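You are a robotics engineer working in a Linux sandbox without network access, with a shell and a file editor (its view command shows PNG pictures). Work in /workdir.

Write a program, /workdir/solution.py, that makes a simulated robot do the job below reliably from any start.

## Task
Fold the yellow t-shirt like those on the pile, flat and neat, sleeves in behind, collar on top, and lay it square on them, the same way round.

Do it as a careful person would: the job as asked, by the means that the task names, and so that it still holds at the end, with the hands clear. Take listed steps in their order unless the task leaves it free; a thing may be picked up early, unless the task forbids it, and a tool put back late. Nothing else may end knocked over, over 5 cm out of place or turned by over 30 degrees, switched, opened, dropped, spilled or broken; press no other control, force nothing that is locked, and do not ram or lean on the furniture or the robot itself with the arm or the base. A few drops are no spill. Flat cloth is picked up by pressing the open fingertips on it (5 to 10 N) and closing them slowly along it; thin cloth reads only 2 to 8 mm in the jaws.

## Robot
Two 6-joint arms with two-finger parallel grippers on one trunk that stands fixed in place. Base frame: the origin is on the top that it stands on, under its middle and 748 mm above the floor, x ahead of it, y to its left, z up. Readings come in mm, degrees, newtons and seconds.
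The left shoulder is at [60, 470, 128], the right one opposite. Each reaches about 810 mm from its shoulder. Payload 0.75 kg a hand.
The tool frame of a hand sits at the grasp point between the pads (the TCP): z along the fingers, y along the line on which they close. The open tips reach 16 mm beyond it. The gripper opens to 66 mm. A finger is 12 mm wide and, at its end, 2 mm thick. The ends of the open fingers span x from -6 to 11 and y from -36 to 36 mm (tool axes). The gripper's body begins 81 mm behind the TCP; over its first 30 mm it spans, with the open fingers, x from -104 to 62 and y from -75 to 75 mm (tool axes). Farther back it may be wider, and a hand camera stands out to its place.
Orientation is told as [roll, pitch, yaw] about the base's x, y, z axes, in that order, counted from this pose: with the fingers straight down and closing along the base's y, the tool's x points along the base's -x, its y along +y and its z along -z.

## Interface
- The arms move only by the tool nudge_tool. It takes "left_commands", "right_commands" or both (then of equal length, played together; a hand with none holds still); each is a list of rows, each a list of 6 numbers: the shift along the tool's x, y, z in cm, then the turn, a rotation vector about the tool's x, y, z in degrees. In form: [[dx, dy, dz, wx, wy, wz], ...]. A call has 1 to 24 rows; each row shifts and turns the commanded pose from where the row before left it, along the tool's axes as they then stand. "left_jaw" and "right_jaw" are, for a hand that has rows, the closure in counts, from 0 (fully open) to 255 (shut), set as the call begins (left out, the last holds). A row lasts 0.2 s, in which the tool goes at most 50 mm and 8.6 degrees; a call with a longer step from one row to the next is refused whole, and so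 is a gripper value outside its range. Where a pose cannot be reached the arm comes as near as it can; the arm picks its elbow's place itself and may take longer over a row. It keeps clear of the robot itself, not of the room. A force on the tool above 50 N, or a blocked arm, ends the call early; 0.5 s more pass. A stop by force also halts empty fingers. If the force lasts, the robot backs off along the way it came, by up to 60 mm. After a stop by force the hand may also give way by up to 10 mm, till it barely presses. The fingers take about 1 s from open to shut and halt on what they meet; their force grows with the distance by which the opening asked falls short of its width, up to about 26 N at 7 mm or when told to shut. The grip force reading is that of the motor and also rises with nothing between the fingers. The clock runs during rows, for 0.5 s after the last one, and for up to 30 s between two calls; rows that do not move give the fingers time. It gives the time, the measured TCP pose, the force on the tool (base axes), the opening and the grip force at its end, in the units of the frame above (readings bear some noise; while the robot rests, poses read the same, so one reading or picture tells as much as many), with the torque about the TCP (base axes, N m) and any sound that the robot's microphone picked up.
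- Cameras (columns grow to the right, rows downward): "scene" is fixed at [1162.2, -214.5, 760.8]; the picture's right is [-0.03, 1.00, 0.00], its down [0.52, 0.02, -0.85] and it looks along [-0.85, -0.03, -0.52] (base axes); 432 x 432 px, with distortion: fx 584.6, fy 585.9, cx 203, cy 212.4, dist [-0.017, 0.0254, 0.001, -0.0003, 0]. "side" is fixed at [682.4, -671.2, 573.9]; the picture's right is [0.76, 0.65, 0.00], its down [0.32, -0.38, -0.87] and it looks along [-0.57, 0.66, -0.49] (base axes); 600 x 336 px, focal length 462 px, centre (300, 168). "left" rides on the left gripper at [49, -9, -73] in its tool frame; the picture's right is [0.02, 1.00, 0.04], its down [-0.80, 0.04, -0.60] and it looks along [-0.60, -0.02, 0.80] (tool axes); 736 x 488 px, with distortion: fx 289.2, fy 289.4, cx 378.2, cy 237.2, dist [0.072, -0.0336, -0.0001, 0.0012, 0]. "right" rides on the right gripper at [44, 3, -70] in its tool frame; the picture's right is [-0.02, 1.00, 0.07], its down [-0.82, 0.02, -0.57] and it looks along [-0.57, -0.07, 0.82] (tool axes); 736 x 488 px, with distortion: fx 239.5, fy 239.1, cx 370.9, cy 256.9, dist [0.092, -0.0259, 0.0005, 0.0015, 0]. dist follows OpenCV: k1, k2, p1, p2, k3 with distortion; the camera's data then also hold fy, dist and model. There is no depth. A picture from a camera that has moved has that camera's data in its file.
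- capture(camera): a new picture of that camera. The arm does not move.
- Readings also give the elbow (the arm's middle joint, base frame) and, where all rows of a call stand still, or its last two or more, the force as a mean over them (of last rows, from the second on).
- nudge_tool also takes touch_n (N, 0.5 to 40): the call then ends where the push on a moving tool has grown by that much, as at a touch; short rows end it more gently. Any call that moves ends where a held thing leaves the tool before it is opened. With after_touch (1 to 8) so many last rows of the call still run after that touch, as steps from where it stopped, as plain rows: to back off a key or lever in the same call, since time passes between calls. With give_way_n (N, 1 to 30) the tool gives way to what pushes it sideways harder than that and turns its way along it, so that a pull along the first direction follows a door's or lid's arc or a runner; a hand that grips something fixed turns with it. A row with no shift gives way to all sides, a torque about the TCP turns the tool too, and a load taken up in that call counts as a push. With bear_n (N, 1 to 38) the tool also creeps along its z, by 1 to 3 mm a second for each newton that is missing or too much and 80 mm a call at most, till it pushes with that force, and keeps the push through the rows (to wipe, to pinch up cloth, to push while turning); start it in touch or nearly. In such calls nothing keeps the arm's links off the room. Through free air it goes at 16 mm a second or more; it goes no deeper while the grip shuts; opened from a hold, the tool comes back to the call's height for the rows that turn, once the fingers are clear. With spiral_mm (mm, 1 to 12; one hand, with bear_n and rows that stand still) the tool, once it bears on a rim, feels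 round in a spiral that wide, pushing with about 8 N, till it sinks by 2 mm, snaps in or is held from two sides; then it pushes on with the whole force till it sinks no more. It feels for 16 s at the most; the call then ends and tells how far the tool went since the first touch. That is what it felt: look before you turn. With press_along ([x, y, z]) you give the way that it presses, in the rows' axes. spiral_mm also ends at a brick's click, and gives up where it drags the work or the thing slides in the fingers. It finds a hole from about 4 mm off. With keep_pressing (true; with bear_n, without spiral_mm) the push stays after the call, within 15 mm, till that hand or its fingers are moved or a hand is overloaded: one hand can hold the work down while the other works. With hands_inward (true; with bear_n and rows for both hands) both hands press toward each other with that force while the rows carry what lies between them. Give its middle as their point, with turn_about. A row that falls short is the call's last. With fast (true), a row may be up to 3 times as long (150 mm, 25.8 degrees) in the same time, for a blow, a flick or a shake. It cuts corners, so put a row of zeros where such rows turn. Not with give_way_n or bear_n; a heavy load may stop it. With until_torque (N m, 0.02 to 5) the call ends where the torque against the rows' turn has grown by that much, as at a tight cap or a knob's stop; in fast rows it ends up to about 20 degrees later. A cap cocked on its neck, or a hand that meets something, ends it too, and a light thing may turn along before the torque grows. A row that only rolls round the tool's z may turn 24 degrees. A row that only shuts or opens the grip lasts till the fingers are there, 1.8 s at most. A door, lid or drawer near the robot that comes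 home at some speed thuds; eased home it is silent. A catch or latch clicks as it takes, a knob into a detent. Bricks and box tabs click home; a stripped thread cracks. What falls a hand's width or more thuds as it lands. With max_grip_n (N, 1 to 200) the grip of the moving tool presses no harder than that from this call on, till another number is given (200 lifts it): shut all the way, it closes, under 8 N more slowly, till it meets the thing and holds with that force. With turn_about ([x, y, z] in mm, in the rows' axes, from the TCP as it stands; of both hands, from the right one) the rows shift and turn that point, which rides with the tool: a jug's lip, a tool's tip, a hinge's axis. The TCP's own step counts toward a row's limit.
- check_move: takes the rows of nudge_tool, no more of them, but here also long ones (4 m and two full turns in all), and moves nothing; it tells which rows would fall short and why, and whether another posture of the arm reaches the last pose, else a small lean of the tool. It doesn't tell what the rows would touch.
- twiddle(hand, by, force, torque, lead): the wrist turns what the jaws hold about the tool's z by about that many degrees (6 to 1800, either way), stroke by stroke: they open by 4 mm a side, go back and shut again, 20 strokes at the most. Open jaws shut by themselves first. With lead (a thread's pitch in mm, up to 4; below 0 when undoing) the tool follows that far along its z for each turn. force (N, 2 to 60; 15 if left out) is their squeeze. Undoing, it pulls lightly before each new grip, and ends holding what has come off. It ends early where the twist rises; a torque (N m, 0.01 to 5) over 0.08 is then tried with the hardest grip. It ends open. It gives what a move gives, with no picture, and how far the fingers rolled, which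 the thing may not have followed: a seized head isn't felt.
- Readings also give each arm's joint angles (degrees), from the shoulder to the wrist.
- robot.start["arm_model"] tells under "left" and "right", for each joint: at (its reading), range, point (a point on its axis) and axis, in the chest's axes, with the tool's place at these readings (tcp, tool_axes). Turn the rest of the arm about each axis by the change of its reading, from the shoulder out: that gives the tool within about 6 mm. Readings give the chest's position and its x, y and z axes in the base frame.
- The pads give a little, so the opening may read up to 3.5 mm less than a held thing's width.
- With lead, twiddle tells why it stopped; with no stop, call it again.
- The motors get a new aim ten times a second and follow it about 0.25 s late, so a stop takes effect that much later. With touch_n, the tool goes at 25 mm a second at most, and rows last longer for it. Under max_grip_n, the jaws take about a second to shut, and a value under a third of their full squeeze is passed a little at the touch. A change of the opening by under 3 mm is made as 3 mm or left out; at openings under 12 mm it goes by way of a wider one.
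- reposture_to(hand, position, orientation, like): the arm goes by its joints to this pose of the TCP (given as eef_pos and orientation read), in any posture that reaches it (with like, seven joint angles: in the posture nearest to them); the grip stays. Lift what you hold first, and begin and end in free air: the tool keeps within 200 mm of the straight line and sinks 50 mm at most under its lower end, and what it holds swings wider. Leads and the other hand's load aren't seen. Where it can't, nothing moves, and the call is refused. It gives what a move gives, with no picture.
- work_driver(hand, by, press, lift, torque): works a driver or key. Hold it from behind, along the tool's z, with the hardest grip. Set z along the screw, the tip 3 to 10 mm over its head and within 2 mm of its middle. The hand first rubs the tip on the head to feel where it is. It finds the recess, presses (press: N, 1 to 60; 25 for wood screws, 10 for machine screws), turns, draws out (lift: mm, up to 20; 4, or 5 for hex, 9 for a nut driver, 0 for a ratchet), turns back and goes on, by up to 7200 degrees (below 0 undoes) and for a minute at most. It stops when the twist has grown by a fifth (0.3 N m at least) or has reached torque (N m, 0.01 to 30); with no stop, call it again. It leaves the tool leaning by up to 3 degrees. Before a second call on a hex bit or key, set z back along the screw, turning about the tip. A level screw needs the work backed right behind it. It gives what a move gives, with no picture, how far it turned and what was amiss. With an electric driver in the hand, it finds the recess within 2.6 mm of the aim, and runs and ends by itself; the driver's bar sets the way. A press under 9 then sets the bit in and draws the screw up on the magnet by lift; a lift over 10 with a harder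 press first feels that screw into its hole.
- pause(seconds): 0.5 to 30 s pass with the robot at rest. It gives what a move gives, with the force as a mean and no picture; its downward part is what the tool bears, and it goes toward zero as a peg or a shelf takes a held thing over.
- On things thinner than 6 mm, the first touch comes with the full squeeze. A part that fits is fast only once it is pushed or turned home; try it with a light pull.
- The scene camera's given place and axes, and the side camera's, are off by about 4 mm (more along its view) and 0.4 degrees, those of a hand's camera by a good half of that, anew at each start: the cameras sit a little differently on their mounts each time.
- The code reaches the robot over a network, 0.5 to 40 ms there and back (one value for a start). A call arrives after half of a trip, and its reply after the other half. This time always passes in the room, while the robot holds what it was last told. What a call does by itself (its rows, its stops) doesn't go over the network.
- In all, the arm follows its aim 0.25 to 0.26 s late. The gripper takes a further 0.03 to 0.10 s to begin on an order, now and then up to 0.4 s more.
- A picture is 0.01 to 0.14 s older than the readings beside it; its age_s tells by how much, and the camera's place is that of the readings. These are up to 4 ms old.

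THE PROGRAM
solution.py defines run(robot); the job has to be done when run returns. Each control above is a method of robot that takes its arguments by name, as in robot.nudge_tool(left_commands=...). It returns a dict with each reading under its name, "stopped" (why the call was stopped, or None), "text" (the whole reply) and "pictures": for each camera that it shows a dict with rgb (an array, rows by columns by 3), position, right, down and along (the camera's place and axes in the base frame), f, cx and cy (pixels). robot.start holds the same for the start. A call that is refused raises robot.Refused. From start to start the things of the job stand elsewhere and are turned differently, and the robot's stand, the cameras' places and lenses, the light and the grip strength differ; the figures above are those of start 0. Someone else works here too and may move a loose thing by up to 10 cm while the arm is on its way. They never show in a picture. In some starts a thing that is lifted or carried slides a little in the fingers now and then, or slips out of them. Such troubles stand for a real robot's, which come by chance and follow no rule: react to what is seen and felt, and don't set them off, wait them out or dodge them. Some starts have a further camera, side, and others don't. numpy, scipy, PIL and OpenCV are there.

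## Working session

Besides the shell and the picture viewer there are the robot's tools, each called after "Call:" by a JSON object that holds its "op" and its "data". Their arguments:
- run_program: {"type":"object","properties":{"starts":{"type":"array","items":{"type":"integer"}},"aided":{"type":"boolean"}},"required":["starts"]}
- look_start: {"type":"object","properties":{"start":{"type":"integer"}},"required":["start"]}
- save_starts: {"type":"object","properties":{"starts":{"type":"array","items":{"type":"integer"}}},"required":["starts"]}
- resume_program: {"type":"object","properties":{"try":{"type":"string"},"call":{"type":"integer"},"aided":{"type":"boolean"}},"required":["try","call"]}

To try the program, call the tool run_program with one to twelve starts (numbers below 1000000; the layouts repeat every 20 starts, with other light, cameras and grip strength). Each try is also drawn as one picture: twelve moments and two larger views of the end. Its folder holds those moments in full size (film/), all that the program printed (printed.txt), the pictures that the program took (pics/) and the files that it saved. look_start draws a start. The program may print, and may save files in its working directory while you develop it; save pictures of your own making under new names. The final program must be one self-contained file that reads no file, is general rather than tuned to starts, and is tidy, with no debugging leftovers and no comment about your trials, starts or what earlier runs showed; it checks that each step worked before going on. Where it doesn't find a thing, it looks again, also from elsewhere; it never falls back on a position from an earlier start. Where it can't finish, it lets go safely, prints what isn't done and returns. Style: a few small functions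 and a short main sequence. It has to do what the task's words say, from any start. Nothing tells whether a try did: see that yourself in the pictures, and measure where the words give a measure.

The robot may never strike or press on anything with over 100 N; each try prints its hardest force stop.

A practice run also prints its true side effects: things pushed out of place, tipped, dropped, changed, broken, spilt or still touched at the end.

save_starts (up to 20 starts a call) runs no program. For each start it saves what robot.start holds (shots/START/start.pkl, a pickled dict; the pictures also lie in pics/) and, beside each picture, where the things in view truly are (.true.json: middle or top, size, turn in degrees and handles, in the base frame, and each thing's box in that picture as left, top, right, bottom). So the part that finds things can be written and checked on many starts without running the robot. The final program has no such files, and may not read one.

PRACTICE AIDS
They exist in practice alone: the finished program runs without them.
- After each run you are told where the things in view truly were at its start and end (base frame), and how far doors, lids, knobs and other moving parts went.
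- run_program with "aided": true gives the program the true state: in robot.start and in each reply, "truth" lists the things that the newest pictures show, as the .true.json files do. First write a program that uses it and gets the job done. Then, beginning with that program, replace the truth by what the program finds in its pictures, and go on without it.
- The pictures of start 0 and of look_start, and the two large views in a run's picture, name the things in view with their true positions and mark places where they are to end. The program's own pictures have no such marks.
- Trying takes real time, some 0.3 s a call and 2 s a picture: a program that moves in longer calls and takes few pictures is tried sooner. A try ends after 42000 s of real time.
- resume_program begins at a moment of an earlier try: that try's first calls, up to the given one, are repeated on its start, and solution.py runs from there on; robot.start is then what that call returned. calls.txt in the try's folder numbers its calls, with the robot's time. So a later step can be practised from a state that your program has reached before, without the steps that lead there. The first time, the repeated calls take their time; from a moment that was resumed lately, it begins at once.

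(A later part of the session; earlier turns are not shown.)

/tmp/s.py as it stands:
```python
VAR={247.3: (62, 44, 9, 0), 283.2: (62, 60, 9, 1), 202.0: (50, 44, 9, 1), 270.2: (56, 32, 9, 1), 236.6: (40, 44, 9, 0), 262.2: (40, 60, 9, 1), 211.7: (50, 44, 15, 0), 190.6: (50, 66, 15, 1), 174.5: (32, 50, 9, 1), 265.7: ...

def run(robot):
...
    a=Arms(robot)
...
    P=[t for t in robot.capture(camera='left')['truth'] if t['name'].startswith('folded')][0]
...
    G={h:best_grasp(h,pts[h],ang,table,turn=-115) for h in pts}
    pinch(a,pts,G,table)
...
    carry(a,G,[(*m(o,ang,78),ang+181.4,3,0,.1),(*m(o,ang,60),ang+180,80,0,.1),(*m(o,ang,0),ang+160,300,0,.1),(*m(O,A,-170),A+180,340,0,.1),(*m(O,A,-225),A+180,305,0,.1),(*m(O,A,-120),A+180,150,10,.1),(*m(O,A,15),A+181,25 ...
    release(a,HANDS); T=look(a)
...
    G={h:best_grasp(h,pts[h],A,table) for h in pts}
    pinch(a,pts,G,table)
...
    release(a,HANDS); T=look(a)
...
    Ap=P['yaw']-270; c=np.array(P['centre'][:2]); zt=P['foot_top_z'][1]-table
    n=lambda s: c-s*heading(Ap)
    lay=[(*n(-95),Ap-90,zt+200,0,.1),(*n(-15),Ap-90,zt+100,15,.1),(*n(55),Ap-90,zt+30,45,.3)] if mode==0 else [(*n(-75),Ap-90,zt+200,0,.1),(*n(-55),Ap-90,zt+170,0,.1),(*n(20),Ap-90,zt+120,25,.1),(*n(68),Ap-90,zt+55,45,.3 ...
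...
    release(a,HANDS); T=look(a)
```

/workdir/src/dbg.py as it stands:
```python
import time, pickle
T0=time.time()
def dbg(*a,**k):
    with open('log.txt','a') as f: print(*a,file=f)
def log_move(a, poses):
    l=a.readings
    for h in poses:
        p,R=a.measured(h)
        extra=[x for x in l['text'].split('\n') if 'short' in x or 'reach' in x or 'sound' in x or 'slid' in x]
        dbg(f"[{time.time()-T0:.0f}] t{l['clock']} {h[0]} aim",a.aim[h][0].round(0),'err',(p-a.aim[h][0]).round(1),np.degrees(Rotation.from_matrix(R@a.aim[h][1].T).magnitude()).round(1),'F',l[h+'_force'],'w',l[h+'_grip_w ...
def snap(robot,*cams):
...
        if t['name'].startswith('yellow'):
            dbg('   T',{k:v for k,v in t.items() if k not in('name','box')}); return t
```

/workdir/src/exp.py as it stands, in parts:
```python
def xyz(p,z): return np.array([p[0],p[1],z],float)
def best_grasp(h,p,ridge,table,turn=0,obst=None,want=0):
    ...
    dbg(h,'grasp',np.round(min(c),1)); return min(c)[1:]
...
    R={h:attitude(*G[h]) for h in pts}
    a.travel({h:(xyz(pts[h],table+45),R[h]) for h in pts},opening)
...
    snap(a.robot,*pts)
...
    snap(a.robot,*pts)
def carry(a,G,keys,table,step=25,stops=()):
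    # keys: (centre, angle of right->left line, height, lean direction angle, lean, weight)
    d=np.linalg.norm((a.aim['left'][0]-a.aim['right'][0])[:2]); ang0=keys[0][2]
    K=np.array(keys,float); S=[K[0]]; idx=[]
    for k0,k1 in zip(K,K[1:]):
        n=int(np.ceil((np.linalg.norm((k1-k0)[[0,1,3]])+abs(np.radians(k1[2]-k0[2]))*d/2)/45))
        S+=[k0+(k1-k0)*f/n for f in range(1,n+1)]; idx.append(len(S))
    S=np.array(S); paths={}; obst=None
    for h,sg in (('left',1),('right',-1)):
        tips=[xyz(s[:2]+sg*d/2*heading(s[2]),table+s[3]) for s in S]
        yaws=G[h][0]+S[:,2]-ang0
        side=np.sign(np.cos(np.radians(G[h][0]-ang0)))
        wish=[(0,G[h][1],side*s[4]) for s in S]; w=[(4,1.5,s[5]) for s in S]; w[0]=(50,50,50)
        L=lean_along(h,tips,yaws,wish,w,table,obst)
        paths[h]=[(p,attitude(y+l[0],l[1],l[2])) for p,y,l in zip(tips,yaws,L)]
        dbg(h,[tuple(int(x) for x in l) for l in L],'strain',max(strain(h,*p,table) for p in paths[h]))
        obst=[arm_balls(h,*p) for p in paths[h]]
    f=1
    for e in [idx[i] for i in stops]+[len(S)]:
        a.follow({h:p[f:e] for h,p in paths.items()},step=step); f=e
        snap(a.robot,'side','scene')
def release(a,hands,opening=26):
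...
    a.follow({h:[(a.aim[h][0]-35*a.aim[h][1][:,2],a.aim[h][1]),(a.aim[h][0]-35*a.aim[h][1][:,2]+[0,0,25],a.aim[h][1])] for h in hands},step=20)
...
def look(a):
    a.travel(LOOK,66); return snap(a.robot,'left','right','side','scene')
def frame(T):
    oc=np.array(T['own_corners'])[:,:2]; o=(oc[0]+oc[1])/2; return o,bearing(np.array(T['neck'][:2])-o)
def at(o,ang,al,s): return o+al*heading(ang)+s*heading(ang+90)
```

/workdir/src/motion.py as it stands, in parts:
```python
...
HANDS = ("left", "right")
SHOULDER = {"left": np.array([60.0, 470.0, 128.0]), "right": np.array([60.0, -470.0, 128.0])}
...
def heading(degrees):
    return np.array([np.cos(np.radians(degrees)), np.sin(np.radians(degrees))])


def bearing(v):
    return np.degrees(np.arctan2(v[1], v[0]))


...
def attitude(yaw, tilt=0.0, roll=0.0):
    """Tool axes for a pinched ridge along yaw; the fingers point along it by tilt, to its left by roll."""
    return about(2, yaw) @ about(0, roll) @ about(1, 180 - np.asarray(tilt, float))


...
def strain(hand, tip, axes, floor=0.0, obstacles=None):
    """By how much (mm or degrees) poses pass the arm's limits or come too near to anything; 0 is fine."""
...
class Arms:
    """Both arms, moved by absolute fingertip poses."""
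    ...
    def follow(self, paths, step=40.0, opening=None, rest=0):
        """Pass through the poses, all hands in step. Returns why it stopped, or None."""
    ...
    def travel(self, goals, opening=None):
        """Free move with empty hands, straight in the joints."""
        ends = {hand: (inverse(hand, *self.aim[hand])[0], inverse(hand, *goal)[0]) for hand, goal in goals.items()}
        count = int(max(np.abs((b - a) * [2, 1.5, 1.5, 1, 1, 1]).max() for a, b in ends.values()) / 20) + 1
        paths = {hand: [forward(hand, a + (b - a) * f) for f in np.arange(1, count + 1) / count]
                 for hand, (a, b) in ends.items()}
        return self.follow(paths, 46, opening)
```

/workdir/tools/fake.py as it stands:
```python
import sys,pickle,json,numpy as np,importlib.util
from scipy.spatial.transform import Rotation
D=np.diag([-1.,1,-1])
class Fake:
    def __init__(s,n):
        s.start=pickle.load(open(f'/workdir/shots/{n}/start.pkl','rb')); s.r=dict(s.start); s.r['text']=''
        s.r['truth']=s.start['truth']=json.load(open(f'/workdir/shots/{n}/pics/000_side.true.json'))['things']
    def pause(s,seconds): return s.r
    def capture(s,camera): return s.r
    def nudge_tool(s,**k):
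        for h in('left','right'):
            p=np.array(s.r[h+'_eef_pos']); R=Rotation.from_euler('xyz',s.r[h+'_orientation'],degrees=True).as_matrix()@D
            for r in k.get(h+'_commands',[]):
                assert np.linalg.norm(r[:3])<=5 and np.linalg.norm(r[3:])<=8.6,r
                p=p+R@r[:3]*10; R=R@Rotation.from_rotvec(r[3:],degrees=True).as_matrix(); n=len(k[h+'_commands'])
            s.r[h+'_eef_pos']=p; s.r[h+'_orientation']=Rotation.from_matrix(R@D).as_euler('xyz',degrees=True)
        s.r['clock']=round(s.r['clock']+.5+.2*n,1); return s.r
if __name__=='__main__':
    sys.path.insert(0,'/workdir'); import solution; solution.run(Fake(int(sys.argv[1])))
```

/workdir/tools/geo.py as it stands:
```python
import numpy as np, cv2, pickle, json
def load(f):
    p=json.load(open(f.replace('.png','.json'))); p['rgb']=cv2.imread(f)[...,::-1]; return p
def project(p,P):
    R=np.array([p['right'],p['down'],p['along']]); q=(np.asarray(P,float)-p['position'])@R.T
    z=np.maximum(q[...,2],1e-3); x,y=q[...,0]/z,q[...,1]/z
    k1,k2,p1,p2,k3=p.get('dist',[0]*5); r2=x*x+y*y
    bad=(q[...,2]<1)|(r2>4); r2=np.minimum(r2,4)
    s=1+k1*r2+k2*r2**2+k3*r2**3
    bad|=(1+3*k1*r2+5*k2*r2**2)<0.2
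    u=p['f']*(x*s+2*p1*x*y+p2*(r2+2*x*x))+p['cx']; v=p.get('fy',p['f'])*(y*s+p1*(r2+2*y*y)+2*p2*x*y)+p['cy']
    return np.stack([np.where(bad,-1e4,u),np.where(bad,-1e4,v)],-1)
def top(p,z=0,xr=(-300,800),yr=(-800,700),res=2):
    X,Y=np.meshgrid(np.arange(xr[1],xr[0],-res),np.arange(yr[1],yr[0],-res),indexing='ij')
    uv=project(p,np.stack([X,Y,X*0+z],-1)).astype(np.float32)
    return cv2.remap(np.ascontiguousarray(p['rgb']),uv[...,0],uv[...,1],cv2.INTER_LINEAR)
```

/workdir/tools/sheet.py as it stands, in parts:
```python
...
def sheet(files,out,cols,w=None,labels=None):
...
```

```bash
cd /workdir; python3 - <<'E'
s=open('src/exp.py').read()
i=s.index('def pinch'); j=s.index('def carry')
s=s[:i]+'''def pinch(a,pts,G,table,opening=36,depth=3,force=9):
    R={h:attitude(*G[h]) for h in pts}
    a.travel({h:(xyz(pts[h],table+45),R[h]) for h in pts},opening)
    k={h:2e5/np.sum((pts[h]-SHOULDER[h][:2])**2)+0.5 for h in pts}
    a.follow({h:[(xyz(pts[h],table+2+8.5*abs(np.sin(np.radians(G[h][1])))-force/k[h]),R[h])] for h in pts},step=12)
    for _ in range(3):
        lack={h:force-a.readings[h+'_force'][2] for h in pts}
        if all(-6<v<2.5 for v in lack.values()): break
        a.follow({h:[(a.aim[h][0]-[0,0,np.clip(lack[h]/k[h],-6,7)],R[h])] for h in pts})
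    snap(a.robot,*pts)
    a.follow({h:[(a.aim[h][0]+[0,0,.1],R[h])] for h in pts},opening=0,step=.01)
    snap(a.robot,*pts)
'''+s[j:]
s=s.replace("w=[(1,0.3,s[5])","w=[(4,1.5,s[5])").replace("a.follow({h:[a.aim[h]] for h in hands},opening=opening)","a.follow({h:[(a.aim[h][0]+[0,0,3],a.aim[h][1])] for h in hands},opening=opening,step=1)")
open('src/exp.py','w').write(s)
import pickle
V=[(62,44,9,0),(62,60,9,1),(50,44,9,1),(50,60,9,0),(40,44,9,0),(40,60,9,1),(50,44,15,0),(50,66,15,1),(56,32,9,1),(32,50,9,1),(56,50,12,1),(45,50,12,1)]
tab={round(float(pickle.load(open(f'shots/{s}/start.pkl','rb'))['pictures']['right']['f']),1):v for s,v in zip(range(16,240,20),V)}
print(len(tab))
open('/tmp/s.py','w').write('VAR=%r\n'%tab+'''
def run(robot):
    hs,hop,hf,mode=VAR[round(float(robot.start['pictures']['right']['f']),1)]; print('VAR',hs,hop,hf,mode)
    a=Arms(robot)
    T=look(a); o,ang=frame(T); table=T["own_corners"][0][2]-2
    P=[t for t in robot.capture(camera='left')['truth'] if t['name'].startswith('folded')][0]
    pts={'left':at(o,ang,22,74),'right':at(o,ang,352,82)}
    G={h:best_grasp(h,pts[h],ang,table,turn=-115) for h in pts}
    pinch(a,pts,G,table)
    A=-120; O=np.array([275,-180])-199*heading(A)
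    m=lambda o,an,s: at(o,an,187,s)
    carry(a,G,[(*m(o,ang,78),ang+181.4,3,0,.1),(*m(o,ang,60),ang+180,80,0,.1),(*m(o,ang,0),ang+160,300,0,.1),(*m(O,A,-170),A+180,340,0,.1),(*m(O,A,-225),A+180,305,0,.1),(*m(O,A,-120),A+180,150,10,.1),(*m(O,A,15),A+181,25,40,.3),(*m(O,A,70),A+181.4,14,45,1)],table,step=35)
    release(a,HANDS); T=look(a)
    N=np.array(T['neck'][:2]); C=np.array(T['own_corners'][1][:2])
    if 'Fake' in str(type(robot)): N=at(O,A,385,0); C=at(O,A,0,-151)
    pts={'left':at(C,A,22,72),'right':at(N,A,-33,-82)}
    G={h:best_grasp(h,pts[h],A,table) for h in pts}
    pinch(a,pts,G,table)
    c=(pts['left']+pts['right'])/2; L=bearing(pts['left']-pts['right']); m=lambda s: c+s*heading(L-90)
    carry(a,G,[(*m(0),L,3,0,.1),(*m(18),L,50,0,.1),(*m(128),L,160,0,.1),(*m(88),L,120,-10,.1),(*m(30),L,35,-40,.3),(*m(8),L,16,-45,2)],table,step=30)
    release(a,HANDS); T=look(a)
    N=np.array(T['neck'][:2]); C=np.mean(T['own_corners'][:2],0)[:2]
    if 'Fake' in str(type(robot)): N=at(O,A,385,0); C=O
    A=bearing(N-C); O=N-385*heading(A); O=O+heading(A+90)*((np.mean(T['corners'],0)[:2]-O)@heading(A+90))*('Fake' not in str(type(robot)))
    pts={'left':at(O,A,200,-hs),'right':at(O,A,200,hs)}
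    t=37.5 if hs>55 else 45
    G={'left':(A+90,t),'right':(A-90,t)}
    dbg('H',O,A,[strain(h,xyz(pts[h],table+6),attitude(*G[h]),table) for h in G])
    pinch(a,pts,G,table,opening=hop,force=hf)
    Ap=P['yaw']-270; c=np.array(P['centre'][:2]); zt=P['foot_top_z'][1]-table
    n=lambda s: c-s*heading(Ap)
    lay=[(*n(-95),Ap-90,zt+200,0,.1),(*n(-15),Ap-90,zt+100,15,.1),(*n(55),Ap-90,zt+30,45,.3)] if mode==0 else [(*n(-75),Ap-90,zt+200,0,.1),(*n(-55),Ap-90,zt+170,0,.1),(*n(20),Ap-90,zt+120,25,.1),(*n(68),Ap-90,zt+55,45,.3)]
    carry(a,G,[(*at(O,A,200,0),A-90,8,0,.1),(*at(O,A,200,0),A-90,230,0,.1),(*at(O,A,150,0),A-100,zt+215,0,.1),*lay,(*n(100-hop*.4),Ap-90,zt+24,50,2)],table,stops=(0,2),step=32)
    release(a,HANDS); T=look(a)
''')
E
sed -i 's/    for c in cams: r=robot.capture(camera=c)/    R=[robot.capture(camera=c) for c in cams]/; s/for t in r.get(.truth.,\[\]):/for t in sum([r.get("truth",[]) for r in R],[]):/' src/dbg.py
cat src/motion.py src/dbg.py src/exp.py /tmp/s.py > solution.py; for s in 16; do rm -f log.txt; python3 tools/fake.py $s; grep -v "^   T\|^\[.\]" log.txt | sed 's/\[(.*), (/(/' | tr '\n' ';'; echo; done; python3 -c "
import pickle
for s in range(16,240,20):
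    d=pickle.load(open(f'shots/{s}/start.pkl','rb')); print(s,[(c,p['f'],p['rgb'].shape[1]) for c,p in d['pictures'].items()],d['pictures']['scene']['position'])"
```

```text
11
VAR 62 44 9 0
left grasp [3140.2    5.1    0. ];right grasp [ 24.7 185.1   0. ];left (0, 7, 15)] strain 0.0;right (0, 0, 37)] strain 0.0;left grasp [  17.1 -120.     0. ];right grasp [ 3.3 60.   0. ];left (0, 0, 37)] strain 0.0;right (0, 0, -37)] strain 0.0;H [374.5         -7.66094465] -119.99999999999999 [np.float64(0.0), np.float64(0.0)];left (0, 37, -45)] strain 0.0;right (-15, 52, 15)] strain 0.0;
16 [('scene', 302.2, 432), ('right', 247.3, 736), ('left', 270.3, 736), ('side', 461.6, 600)] [941.3 114.6 767. ]
36 [('scene', 336.2, 432), ('right', 283.2, 736), ('left', 212.0, 736), ('side', 461.6, 600)] [905.8 196.4 778.5]
56 [('scene', 365.0, 432), ('right', 202.0, 736), ('left', 190.8, 736), ('side', 461.6, 600)] [969.5 366.4 623.2]
76 [('scene', 307.9, 432), ('right', 270.2, 736), ('left', 204.2, 736), ('side', 461.6, 600)] [847.7 -69.2 842.4]
96 [('scene', 561.8, 432), ('right', 236.6, 736), ('left', 217.1, 736), ('side', 461.6, 600)] [1098.8 -523.9  768.3]
116 [('scene', 378.1, 432), ('right', 262.2, 736), ('left', 248.6, 736), ('side', 461.6, 600)] [-441.4 -128.2  736.1]
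136 [('scene', 323.6, 432), ('right', 211.7, 736), ('left', 272.9, 736), ('side', 461.6, 600)] [ 921.  -106.1  693.8]
156 [('scene', 322.8, 432), ('right', 190.6, 736), ('left', 218.4, 736), ('side', 359.3, 600)] [ 781.5 -228.1  867.2]
176 [('scene', 371.9, 432), ('right', 270.2, 736), ('left', 259.8, 736), ('side', 461.6, 600)] [-294.  -135.1  928.7]
196 [('scene', 443.3, 432), ('right', 174.5, 736), ('left', 160.2, 736), ('side', 461.6, 600)] [ 810.7 -121.6  601.8]
216 [('scene', 411.5, 432), ('right', 265.7, 736), ('left', 201.3, 736), ('side', 436.8, 600)] [-347.6 -394.6  720.7]
236 [('scene', 409.8, 432), ('right', 275.7, 736), ('left', 252.9, 736), ('side', 419.3, 600)] [ 803.3 -601.3  642.7]
```

```bash
cd /workdir; python3 - <<'E'
import pickle,re
V=[(62,44,9,0),(62,60,9,1),(50,44,9,1),(50,60,9,0),(40,44,9,0),(40,60,9,1),(50,44,15,0),(50,66,15,1),(56,32,9,1),(32,50,9,1),(56,50,12,1),(45,50,12,1)]
tab={round(float(pickle.load(open(f'shots/{s}/start.pkl','rb'))['pictures']['left']['f']),1):v for s,v in zip(range(16,240,20),V)}
s=open('/tmp/s.py').read().split('\n',1)[1].replace("['right']['f']","['left']['f']").replace("at(o,ang,22,74)","at(o,ang,24,78)")
open('/tmp/s.py','w').write('VAR=%r\n'%tab+s); print(len(tab))
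E
cat src/motion.py src/dbg.py src/exp.py /tmp/s.py > solution.py
```

```text
12
```

Call:
{"op": "run_program", "data": {"starts": [16,36,56,76,96,116,136,156,176,196,216,236], "aided": true}}

```text
start 16: the program ran to its end; ended at 91 s after 71 calls; force stops 0; side effects: none; picture: runs/008_start16/film.png
truly, at the start (base frame, mm): yellow t-shirt middle [295.0, -188.0, -3.0], its own corners (two of the hem, then the upper outer ends) [[77.0, -56.0, -3.0], [104.0, -356.0, -2.0], [416.0, -409.0, -2.0], [375.0, 50.0, -2.0]], the middle of its top edge [474.0, -172.0, -3.0], 100% lying open; folded yellow t-shirt middle [182.0, 197.0, 46.0], turned 120.0 degrees; folded yellow t-shirt middle [185.0, 192.0, 25.0], turned 121.0 degrees; folded yellow t-shirt middle [187.0, 198.0, 5.0], turned 119.0 degrees
truly, at the end (base frame, mm): yellow t-shirt middle [201.0, 201.0, 69.0], its own corners (two of the hem, then the upper outer ends) [[176.0, 92.0, 65.0], [110.0, 246.0, 61.0], [117.0, 219.0, 60.0], [158.0, 162.0, 62.0]], the middle of its top edge [109.0, 153.0, 58.0], 32% lying open; folded yellow t-shirt middle [192.0, 203.0, 46.0], turned 118.0 degrees; folded yellow t-shirt middle [185.0, 192.0, 25.0], turned 121.0 degrees; folded yellow t-shirt middle [187.0, 198.0, 5.0], turned 119.0 degrees
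VAR 62 44 9 0

start 36: the program ran to its end; ended at 95 s after 70 calls; force stops 0; side effects: none; picture: runs/008_start36/film.png
truly, at the start (base frame, mm): yellow t-shirt middle [295.0, -188.0, -3.0], its own corners (two of the hem, then the upper outer ends) [[77.0, -56.0, -3.0], [104.0, -356.0, -2.0], [416.0, -409.0, -2.0], [375.0, 50.0, -2.0]], the middle of its top edge [474.0, -172.0, -3.0], 100% lying open; folded yellow t-shirt middle [182.0, 197.0, 46.0], turned 120.0 degrees; folded yellow t-shirt middle [185.0, 192.0, 25.0], turned 121.0 degrees; folded yellow t-shirt middle [187.0, 198.0, 5.0], turned 119.0 degrees
truly, at the end (base frame, mm): yellow t-shirt middle [204.0, 200.0, 75.0], its own corners (two of the hem, then the upper outer ends) [[170.0, 96.0, 64.0], [136.0, 214.0, 57.0], [130.0, 208.0, 69.0], [139.0, 181.0, 60.0]], the middle of its top edge [118.0, 140.0, 58.0], 29% lying open; folded yellow t-shirt middle [182.0, 197.0, 46.0], turned 120.0 degrees; folded yellow t-shirt middle [185.0, 192.0, 25.0], turned 121.0 degrees; folded yellow t-shirt middle [187.0, 198.0, 5.0], turned 119.0 degrees
VAR 62 60 9 1

start 56: the program ran to its end; ended at 97 s after 70 calls; force stops 0; side effects: none; picture: runs/008_start56/film.png
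truly, at the start (base frame, mm): yellow t-shirt middle [295.0, -188.0, -3.0], its own corners (two of the hem, then the upper outer ends) [[77.0, -56.0, -3.0], [104.0, -356.0, -2.0], [416.0, -409.0, -2.0], [375.0, 50.0, -2.0]], the middle of its top edge [474.0, -172.0, -3.0], 100% lying open; folded yellow t-shirt middle [182.0, 197.0, 46.0], turned 120.0 degrees; folded yellow t-shirt middle [185.0, 192.0, 25.0], turned 121.0 degrees; folded yellow t-shirt middle [187.0, 198.0, 5.0], turned 119.0 degrees
truly, at the end (base frame, mm): yellow t-shirt middle [204.0, 206.0, 72.0], its own corners (two of the hem, then the upper outer ends) [[181.0, 135.0, 61.0], [103.0, 253.0, 65.0], [121.0, 235.0, 69.0], [146.0, 192.0, 59.0]], the middle of its top edge [107.0, 162.0, 58.0], 32% lying open; folded yellow t-shirt middle [182.0, 197.0, 46.0], turned 120.0 degrees; folded yellow t-shirt middle [185.0, 192.0, 25.0], turned 121.0 degrees; folded yellow t-shirt middle [187.0, 198.0, 5.0], turned 119.0 degrees
VAR 50 44 9 1

start 76: the program ran to its end; ended at 94 s after 72 calls; force stops 0; side effects: none; picture: runs/008_start76/film.png
truly, at the start (base frame, mm): yellow t-shirt middle [295.0, -188.0, -3.0], its own corners (two of the hem, then the upper outer ends) [[77.0, -56.0, -3.0], [104.0, -356.0, -2.0], [416.0, -409.0, -2.0], [375.0, 50.0, -2.0]], the middle of its top edge [474.0, -172.0, -3.0], 100% lying open; folded yellow t-shirt middle [182.0, 197.0, 46.0], turned 120.0 degrees; folded yellow t-shirt middle [185.0, 192.0, 25.0], turned 121.0 degrees; folded yellow t-shirt middle [187.0, 198.0, 5.0], turned 119.0 degrees
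truly, at the end (base frame, mm): yellow t-shirt middle [189.0, 206.0, 72.0], its own corners (two of the hem, then the upper outer ends) [[170.0, 131.0, 65.0], [117.0, 228.0, 58.0], [123.0, 186.0, 57.0], [145.0, 198.0, 70.0]], the middle of its top edge [108.0, 156.0, 58.0], 30% lying open; folded yellow t-shirt middle [187.0, 201.0, 46.0], turned 120.0 degrees; folded yellow t-shirt middle [185.0, 192.0, 25.0], turned 121.0 degrees; folded yellow t-shirt middle [187.0, 198.0, 5.0], turned 119.0 degrees
VAR 50 60 9 0

start 96: the program ran to its end; ended at 92 s after 68 calls; force stops 0; side effects: none; picture: runs/008_start96/film.png
truly, at the start (base frame, mm): yellow t-shirt middle [295.0, -188.0, -3.0], its own corners (two of the hem, then the upper outer ends) [[77.0, -56.0, -3.0], [104.0, -356.0, -2.0], [416.0, -409.0, -2.0], [375.0, 50.0, -2.0]], the middle of its top edge [474.0, -172.0, -3.0], 100% lying open; folded yellow t-shirt middle [182.0, 197.0, 46.0], turned 120.0 degrees; folded yellow t-shirt middle [185.0, 192.0, 25.0], turned 121.0 degrees; folded yellow t-shirt middle [187.0, 198.0, 5.0], turned 119.0 degrees
truly, at the end (base frame, mm): yellow t-shirt middle [192.0, 205.0, 73.0], its own corners (two of the hem, then the upper outer ends) [[146.0, 124.0, 60.0], [97.0, 208.0, 66.0], [138.0, 175.0, 65.0], [152.0, 198.0, 61.0]], the middle of its top edge [109.0, 159.0, 59.0], 27% lying open; folded yellow t-shirt middle [182.0, 197.0, 46.0], turned 120.0 degrees; folded yellow t-shirt middle [185.0, 192.0, 25.0], turned 121.0 degrees; folded yellow t-shirt middle [187.0, 198.0, 5.0], turned 119.0 degrees
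VAR 40 44 9 0

start 116: the program ran to its end; ended at 98 s after 70 calls; force stops 0; side effects: none; picture: runs/008_start116/film.png
truly, at the start (base frame, mm): yellow t-shirt middle [295.0, -188.0, -3.0], its own corners (two of the hem, then the upper outer ends) [[77.0, -56.0, -3.0], [104.0, -356.0, -2.0], [416.0, -409.0, -2.0], [375.0, 50.0, -2.0]], the middle of its top edge [474.0, -172.0, -3.0], 100% lying open; folded yellow t-shirt middle [182.0, 197.0, 46.0], turned 120.0 degrees; folded yellow t-shirt middle [185.0, 192.0, 25.0], turned 121.0 degrees; folded yellow t-shirt middle [187.0, 198.0, 5.0], turned 119.0 degrees
truly, at the end (base frame, mm): yellow t-shirt middle [213.0, 218.0, 73.0], its own corners (two of the hem, then the upper outer ends) [[183.0, 150.0, 61.0], [135.0, 235.0, 65.0], [142.0, 227.0, 66.0], [173.0, 231.0, 61.0]], the middle of its top edge [112.0, 164.0, 58.0], 30% lying open; folded yellow t-shirt middle [182.0, 197.0, 46.0], turned 120.0 degrees; folded yellow t-shirt middle [185.0, 192.0, 25.0], turned 121.0 degrees; folded yellow t-shirt middle [187.0, 198.0, 5.0], turned 119.0 degrees
VAR 40 60 9 1

start 136: the program ran to its end; ended at 88 s after 70 calls; force stops 0; side effects: none; picture: runs/008_start136/film.png
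truly, at the start (base frame, mm): yellow t-shirt middle [295.0, -188.0, -3.0], its own corners (two of the hem, then the upper outer ends) [[77.0, -56.0, -3.0], [104.0, -356.0, -2.0], [416.0, -409.0, -2.0], [375.0, 50.0, -2.0]], the middle of its top edge [474.0, -172.0, -3.0], 100% lying open; folded yellow t-shirt middle [182.0, 197.0, 46.0], turned 120.0 degrees; folded yellow t-shirt middle [185.0, 192.0, 25.0], turned 121.0 degrees; folded yellow t-shirt middle [187.0, 198.0, 5.0], turned 119.0 degrees
truly, at the end (base frame, mm): yellow t-shirt middle [195.0, 203.0, 72.0], its own corners (two of the hem, then the upper outer ends) [[177.0, 144.0, 69.0], [127.0, 215.0, 78.0], [136.0, 218.0, 83.0], [139.0, 180.0, 57.0]], the middle of its top edge [104.0, 158.0, 58.0], 29% lying open; folded yellow t-shirt middle [182.0, 197.0, 46.0], turned 120.0 degrees; folded yellow t-shirt middle [185.0, 192.0, 25.0], turned 121.0 degrees; folded yellow t-shirt middle [187.0, 198.0, 5.0], turned 119.0 degrees
VAR 50 44 15 0

start 156: the program ran to its end; ended at 91 s after 69 calls; force stops 0; side effects: none; picture: runs/008_start156/film.png
truly, at the start (base frame, mm): yellow t-shirt middle [295.0, -188.0, -3.0], its own corners (two of the hem, then the upper outer ends) [[77.0, -56.0, -3.0], [104.0, -356.0, -2.0], [416.0, -409.0, -2.0], [375.0, 50.0, -2.0]], the middle of its top edge [474.0, -172.0, -3.0], 100% lying open; folded yellow t-shirt middle [182.0, 197.0, 46.0], turned 120.0 degrees; folded yellow t-shirt middle [185.0, 192.0, 25.0], turned 121.0 degrees; folded yellow t-shirt middle [187.0, 198.0, 5.0], turned 119.0 degrees
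truly, at the end (base frame, mm): yellow t-shirt middle [208.0, 211.0, 71.0], its own corners (two of the hem, then the upper outer ends) [[170.0, 145.0, 60.0], [108.0, 255.0, 58.0], [138.0, 196.0, 58.0], [171.0, 205.0, 61.0]], the middle of its top edge [119.0, 155.0, 58.0], 28% lying open; folded yellow t-shirt middle [182.0, 197.0, 46.0], turned 120.0 degrees; folded yellow t-shirt middle [185.0, 192.0, 25.0], turned 121.0 degrees; folded yellow t-shirt middle [187.0, 198.0, 5.0], turned 119.0 degrees
VAR 50 66 15 1

start 176: the program ran to its end; ended at 93 s after 69 calls; force stops 0; side effects: none; picture: runs/008_start176/film.png
truly, at the start (base frame, mm): yellow t-shirt middle [295.0, -188.0, -3.0], its own corners (two of the hem, then the upper outer ends) [[77.0, -56.0, -3.0], [104.0, -356.0, -2.0], [416.0, -409.0, -2.0], [375.0, 50.0, -2.0]], the middle of its top edge [474.0, -172.0, -3.0], 100% lying open; folded yellow t-shirt middle [182.0, 197.0, 46.0], turned 120.0 degrees; folded yellow t-shirt middle [185.0, 192.0, 25.0], turned 121.0 degrees; folded yellow t-shirt middle [187.0, 198.0, 5.0], turned 119.0 degrees
truly, at the end (base frame, mm): yellow t-shirt middle [198.0, 207.0, 71.0], its own corners (two of the hem, then the upper outer ends) [[164.0, 117.0, 61.0], [99.0, 234.0, 75.0], [122.0, 217.0, 73.0], [148.0, 183.0, 62.0]], the middle of its top edge [110.0, 158.0, 58.0], 30% lying open; folded yellow t-shirt middle [182.0, 197.0, 46.0], turned 120.0 degrees; folded yellow t-shirt middle [185.0, 192.0, 25.0], turned 121.0 degrees; folded yellow t-shirt middle [187.0, 198.0, 5.0], turned 119.0 degrees
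VAR 56 32 9 1

start 196: the program ran to its end; ended at 92 s after 67 calls; force stops 0; side effects: none; picture: runs/008_start196/film.png
truly, at the start (base frame, mm): yellow t-shirt middle [295.0, -188.0, -3.0], its own corners (two of the hem, then the upper outer ends) [[77.0, -56.0, -3.0], [104.0, -356.0, -2.0], [416.0, -409.0, -2.0], [375.0, 50.0, -2.0]], the middle of its top edge [474.0, -172.0, -3.0], 100% lying open; folded yellow t-shirt middle [182.0, 197.0, 46.0], turned 120.0 degrees; folded yellow t-shirt middle [185.0, 192.0, 25.0], turned 121.0 degrees; folded yellow t-shirt middle [187.0, 198.0, 5.0], turned 119.0 degrees
truly, at the end (base frame, mm): yellow t-shirt middle [203.0, 204.0, 73.0], its own corners (two of the hem, then the upper outer ends) [[159.0, 140.0, 61.0], [111.0, 217.0, 62.0], [163.0, 191.0, 62.0], [184.0, 191.0, 61.0]], the middle of its top edge [105.0, 167.0, 58.0], 27% lying open; folded yellow t-shirt middle [183.0, 191.0, 46.0], turned 116.0 degrees; folded yellow t-shirt middle [187.0, 184.0, 25.0], turned 118.0 degrees; folded yellow t-shirt middle [189.0, 191.0, 5.0], turned 115.0 degrees
VAR 32 50 9 1

start 216: the program ran to its end; ended at 90 s after 69 calls; force stops 0; side effects: none; picture: runs/008_start216/film.png
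truly, at the start (base frame, mm): yellow t-shirt middle [295.0, -188.0, -3.0], its own corners (two of the hem, then the upper outer ends) [[77.0, -56.0, -3.0], [104.0, -356.0, -2.0], [416.0, -409.0, -2.0], [375.0, 50.0, -2.0]], the middle of its top edge [474.0, -172.0, -3.0], 100% lying open; folded yellow t-shirt middle [182.0, 197.0, 46.0], turned 120.0 degrees; folded yellow t-shirt middle [185.0, 192.0, 25.0], turned 121.0 degrees; folded yellow t-shirt middle [187.0, 198.0, 5.0], turned 119.0 degrees
truly, at the end (base frame, mm): yellow t-shirt middle [202.0, 207.0, 74.0], its own corners (two of the hem, then the upper outer ends) [[169.0, 121.0, 64.0], [121.0, 203.0, 72.0], [147.0, 191.0, 70.0], [157.0, 192.0, 68.0]], the middle of its top edge [107.0, 167.0, 58.0], 29% lying open; folded yellow t-shirt middle [182.0, 197.0, 46.0], turned 120.0 degrees; folded yellow t-shirt middle [185.0, 192.0, 25.0], turned 121.0 degrees; folded yellow t-shirt middle [187.0, 198.0, 5.0], turned 119.0 degrees
VAR 56 50 12 1

start 236: the program ran to its end; ended at 91 s after 69 calls; force stops 0; side effects: none; picture: runs/008_start236/film.png
truly, at the start (base frame, mm): yellow t-shirt middle [295.0, -188.0, -3.0], its own corners (two of the hem, then the upper outer ends) [[77.0, -56.0, -3.0], [104.0, -356.0, -2.0], [416.0, -409.0, -2.0], [375.0, 50.0, -2.0]], the middle of its top edge [474.0, -172.0, -3.0], 100% lying open; folded yellow t-shirt middle [182.0, 197.0, 46.0], turned 120.0 degrees; folded yellow t-shirt middle [185.0, 192.0, 25.0], turned 121.0 degrees; folded yellow t-shirt middle [187.0, 198.0, 5.0], turned 119.0 degrees
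truly, at the end (base frame, mm): yellow t-shirt middle [213.0, 207.0, 71.0], its own corners (two of the hem, then the upper outer ends) [[166.0, 118.0, 63.0], [161.0, 211.0, 61.0], [137.0, 219.0, 57.0], [160.0, 213.0, 63.0]], the middle of its top edge [121.0, 149.0, 58.0], 31% lying open; folded yellow t-shirt middle [182.0, 197.0, 46.0], turned 120.0 degrees; folded yellow t-shirt middle [185.0, 192.0, 25.0], turned 121.0 degrees; folded yellow t-shirt middle [187.0, 198.0, 5.0], turned 119.0 degrees
VAR 45 50 12 1
```

```bash
cd /workdir; cat > /tmp/a.py <<'E'
import sys,glob,re; sys.path.insert(0,'tools')
from geo import *; from sheet import sheet
ims=[];Ls=[]
for d in sorted(glob.glob('runs/%s_*'%sys.argv[1]),key=lambda d:int(d.split('start')[1])):
    lines=open(d+'/log.txt').read().split('\n')
    t=[eval(l[4:]) for l in lines if l.startswith('   T')][-1]
    y=np.radians(210); u=np.array([np.cos(y),np.sin(y),0]); v=np.array([-u[1],u[0],0]); o=np.array([182,197,68.])
    g=lambda q:(int((q-o)@u),int((q-o)@v),int(q[2]))
    i=[k for k,l in enumerate(lines) if l.startswith('H ')]
    w=[re.search(r' w (\S+)',l).group(1) for l in lines[i[0]:] if ' w ' in l and float(re.search(r' w (\S+)',l).group(1))<20][:4] if i else ''
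    var=open(d+'/printed.txt').read().split('\n')[0]
    print(d[9:],var,w,'own',[g(q) for q in t['own_corners']],'neck',g(t['neck']),'top',t['top_z'],sum('stopped' in l for l in lines),[l[:12] for l in lines if l.startswith('[')][-1])
    p=load(sorted(glob.glob(d+'/pics/*scene.png'))[-1]); q=load(sorted(glob.glob(d+'/pics/*side.png'))[-1])
    for p in (p,q):
        Aa,S=np.meshgrid(np.arange(-150,150),np.arange(-150,150),indexing='ij')
        uv=project(p,o+Aa[...,None]*u+S[...,None]*v).astype(np.float32)
        im=cv2.remap(np.ascontiguousarray(p['rgb']),uv[...,0],uv[...,1],cv2.INTER_CUBIC)[...,::-1].copy()
        cv2.rectangle(im,(60,50),(240,250),(0,0,255),1); ims.append(im); Ls.append(d[9:]+var[3:])
sheet(ims,'view/a.png',8,230,Ls)
E
python3 /tmp/a.py $(ls runs | tail -1 | cut -c1-3)
```

```text
start16 VAR 62 44 9 0 ['6.1', '7.2', '5.3', '7.2'] own [(57, 87, 65), (37, -78, 61), (45, -51, 60), (38, 18, 62)] neck (85, 1, 58) top 99.0 0 [1010] t90.5
start36 VAR 62 60 9 1 ['4.1', '5.2', '3.7', '4.8'] own [(60, 81, 64), (31, -37, 57), (39, -35, 69), (45, -7, 60)] neck (83, 17, 58) top 110.0 0 [993] t95.3 
start56 VAR 50 44 9 1 ['7.2', '6.5', '7.0', '6.2'] own [(31, 53, 61), (40, -87, 65), (33, -63, 69), (33, -13, 59)] neck (82, -7, 58) top 103.0 0 [1020] t97.1
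start76 VAR 50 60 9 0 ['6.4', '7.2', '6.1', '7.0'] own [(43, 51, 65), (40, -59, 58), (56, -19, 57), (31, -19, 70)] neck (84, -1, 58) top 96.0 0 [998] t94.0 
start96 VAR 40 44 9 0 ['8.2', '7.5', '7.8', '7.1'] own [(67, 45, 60), (68, -52, 66), (49, -2, 65), (25, -15, 61)] neck (82, -3, 59) top 97.0 0 [989] t91.4 
start116 VAR 40 60 9 1 ['8.9', '7.9', '8.6', '7.6'] own [(22, 41, 61), (21, -56, 65), (19, -45, 66), (-9, -33, 61)] neck (77, -6, 58) top 109.0 0 [1084] t98.4
start136 VAR 50 44 15 0 ['7.0', '6.6', '6.6', '6.2'] own [(30, 43, 69), (38, -43, 78), (29, -41, 83), (45, -6, 57)] neck (87, -5, 58) top 97.0 0 [947] t88.1 
start156 VAR 50 66 15 1 ['7.7', '7.5', '7.5', '7.1'] own [(36, 39, 60), (35, -87, 58), (38, -21, 58), (5, -12, 61)] neck (75, 4, 58) top 103.0 0 [1001] t90.6
start176 VAR 56 32 9 1 ['4.6', '7.0', '3.8', '6.5'] own [(55, 60, 61), (53, -73, 75), (41, -47, 73), (36, -4, 62)] neck (81, -2, 58) top 96.0 0 [1031] t93.0
start196 VAR 32 50 9 1 ['6.8', '6.5', '6.5', '6.5'] own [(48, 37, 61), (51, -52, 62), (19, -4, 62), (1, 6, 61)] neck (81, -12, 58) top 103.0 0 [1024] t92.1
start216 VAR 56 50 12 1 ['6.6', '7.3', '6.6', '6.9'] own [(49, 59, 64), (49, -35, 72), (33, -12, 70), (24, -8, 68)] neck (79, -11, 58) top 104.0 0 [943] t89.9 
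start236 VAR 45 50 12 1 ['4.1', '6.8', '4.0', '6.6'] own [(53, 60, 63), (11, -22, 61), (27, -41, 57), (11, -24, 63)] neck (76, 11, 58) top 101.0 0 [981] t90.6 
```

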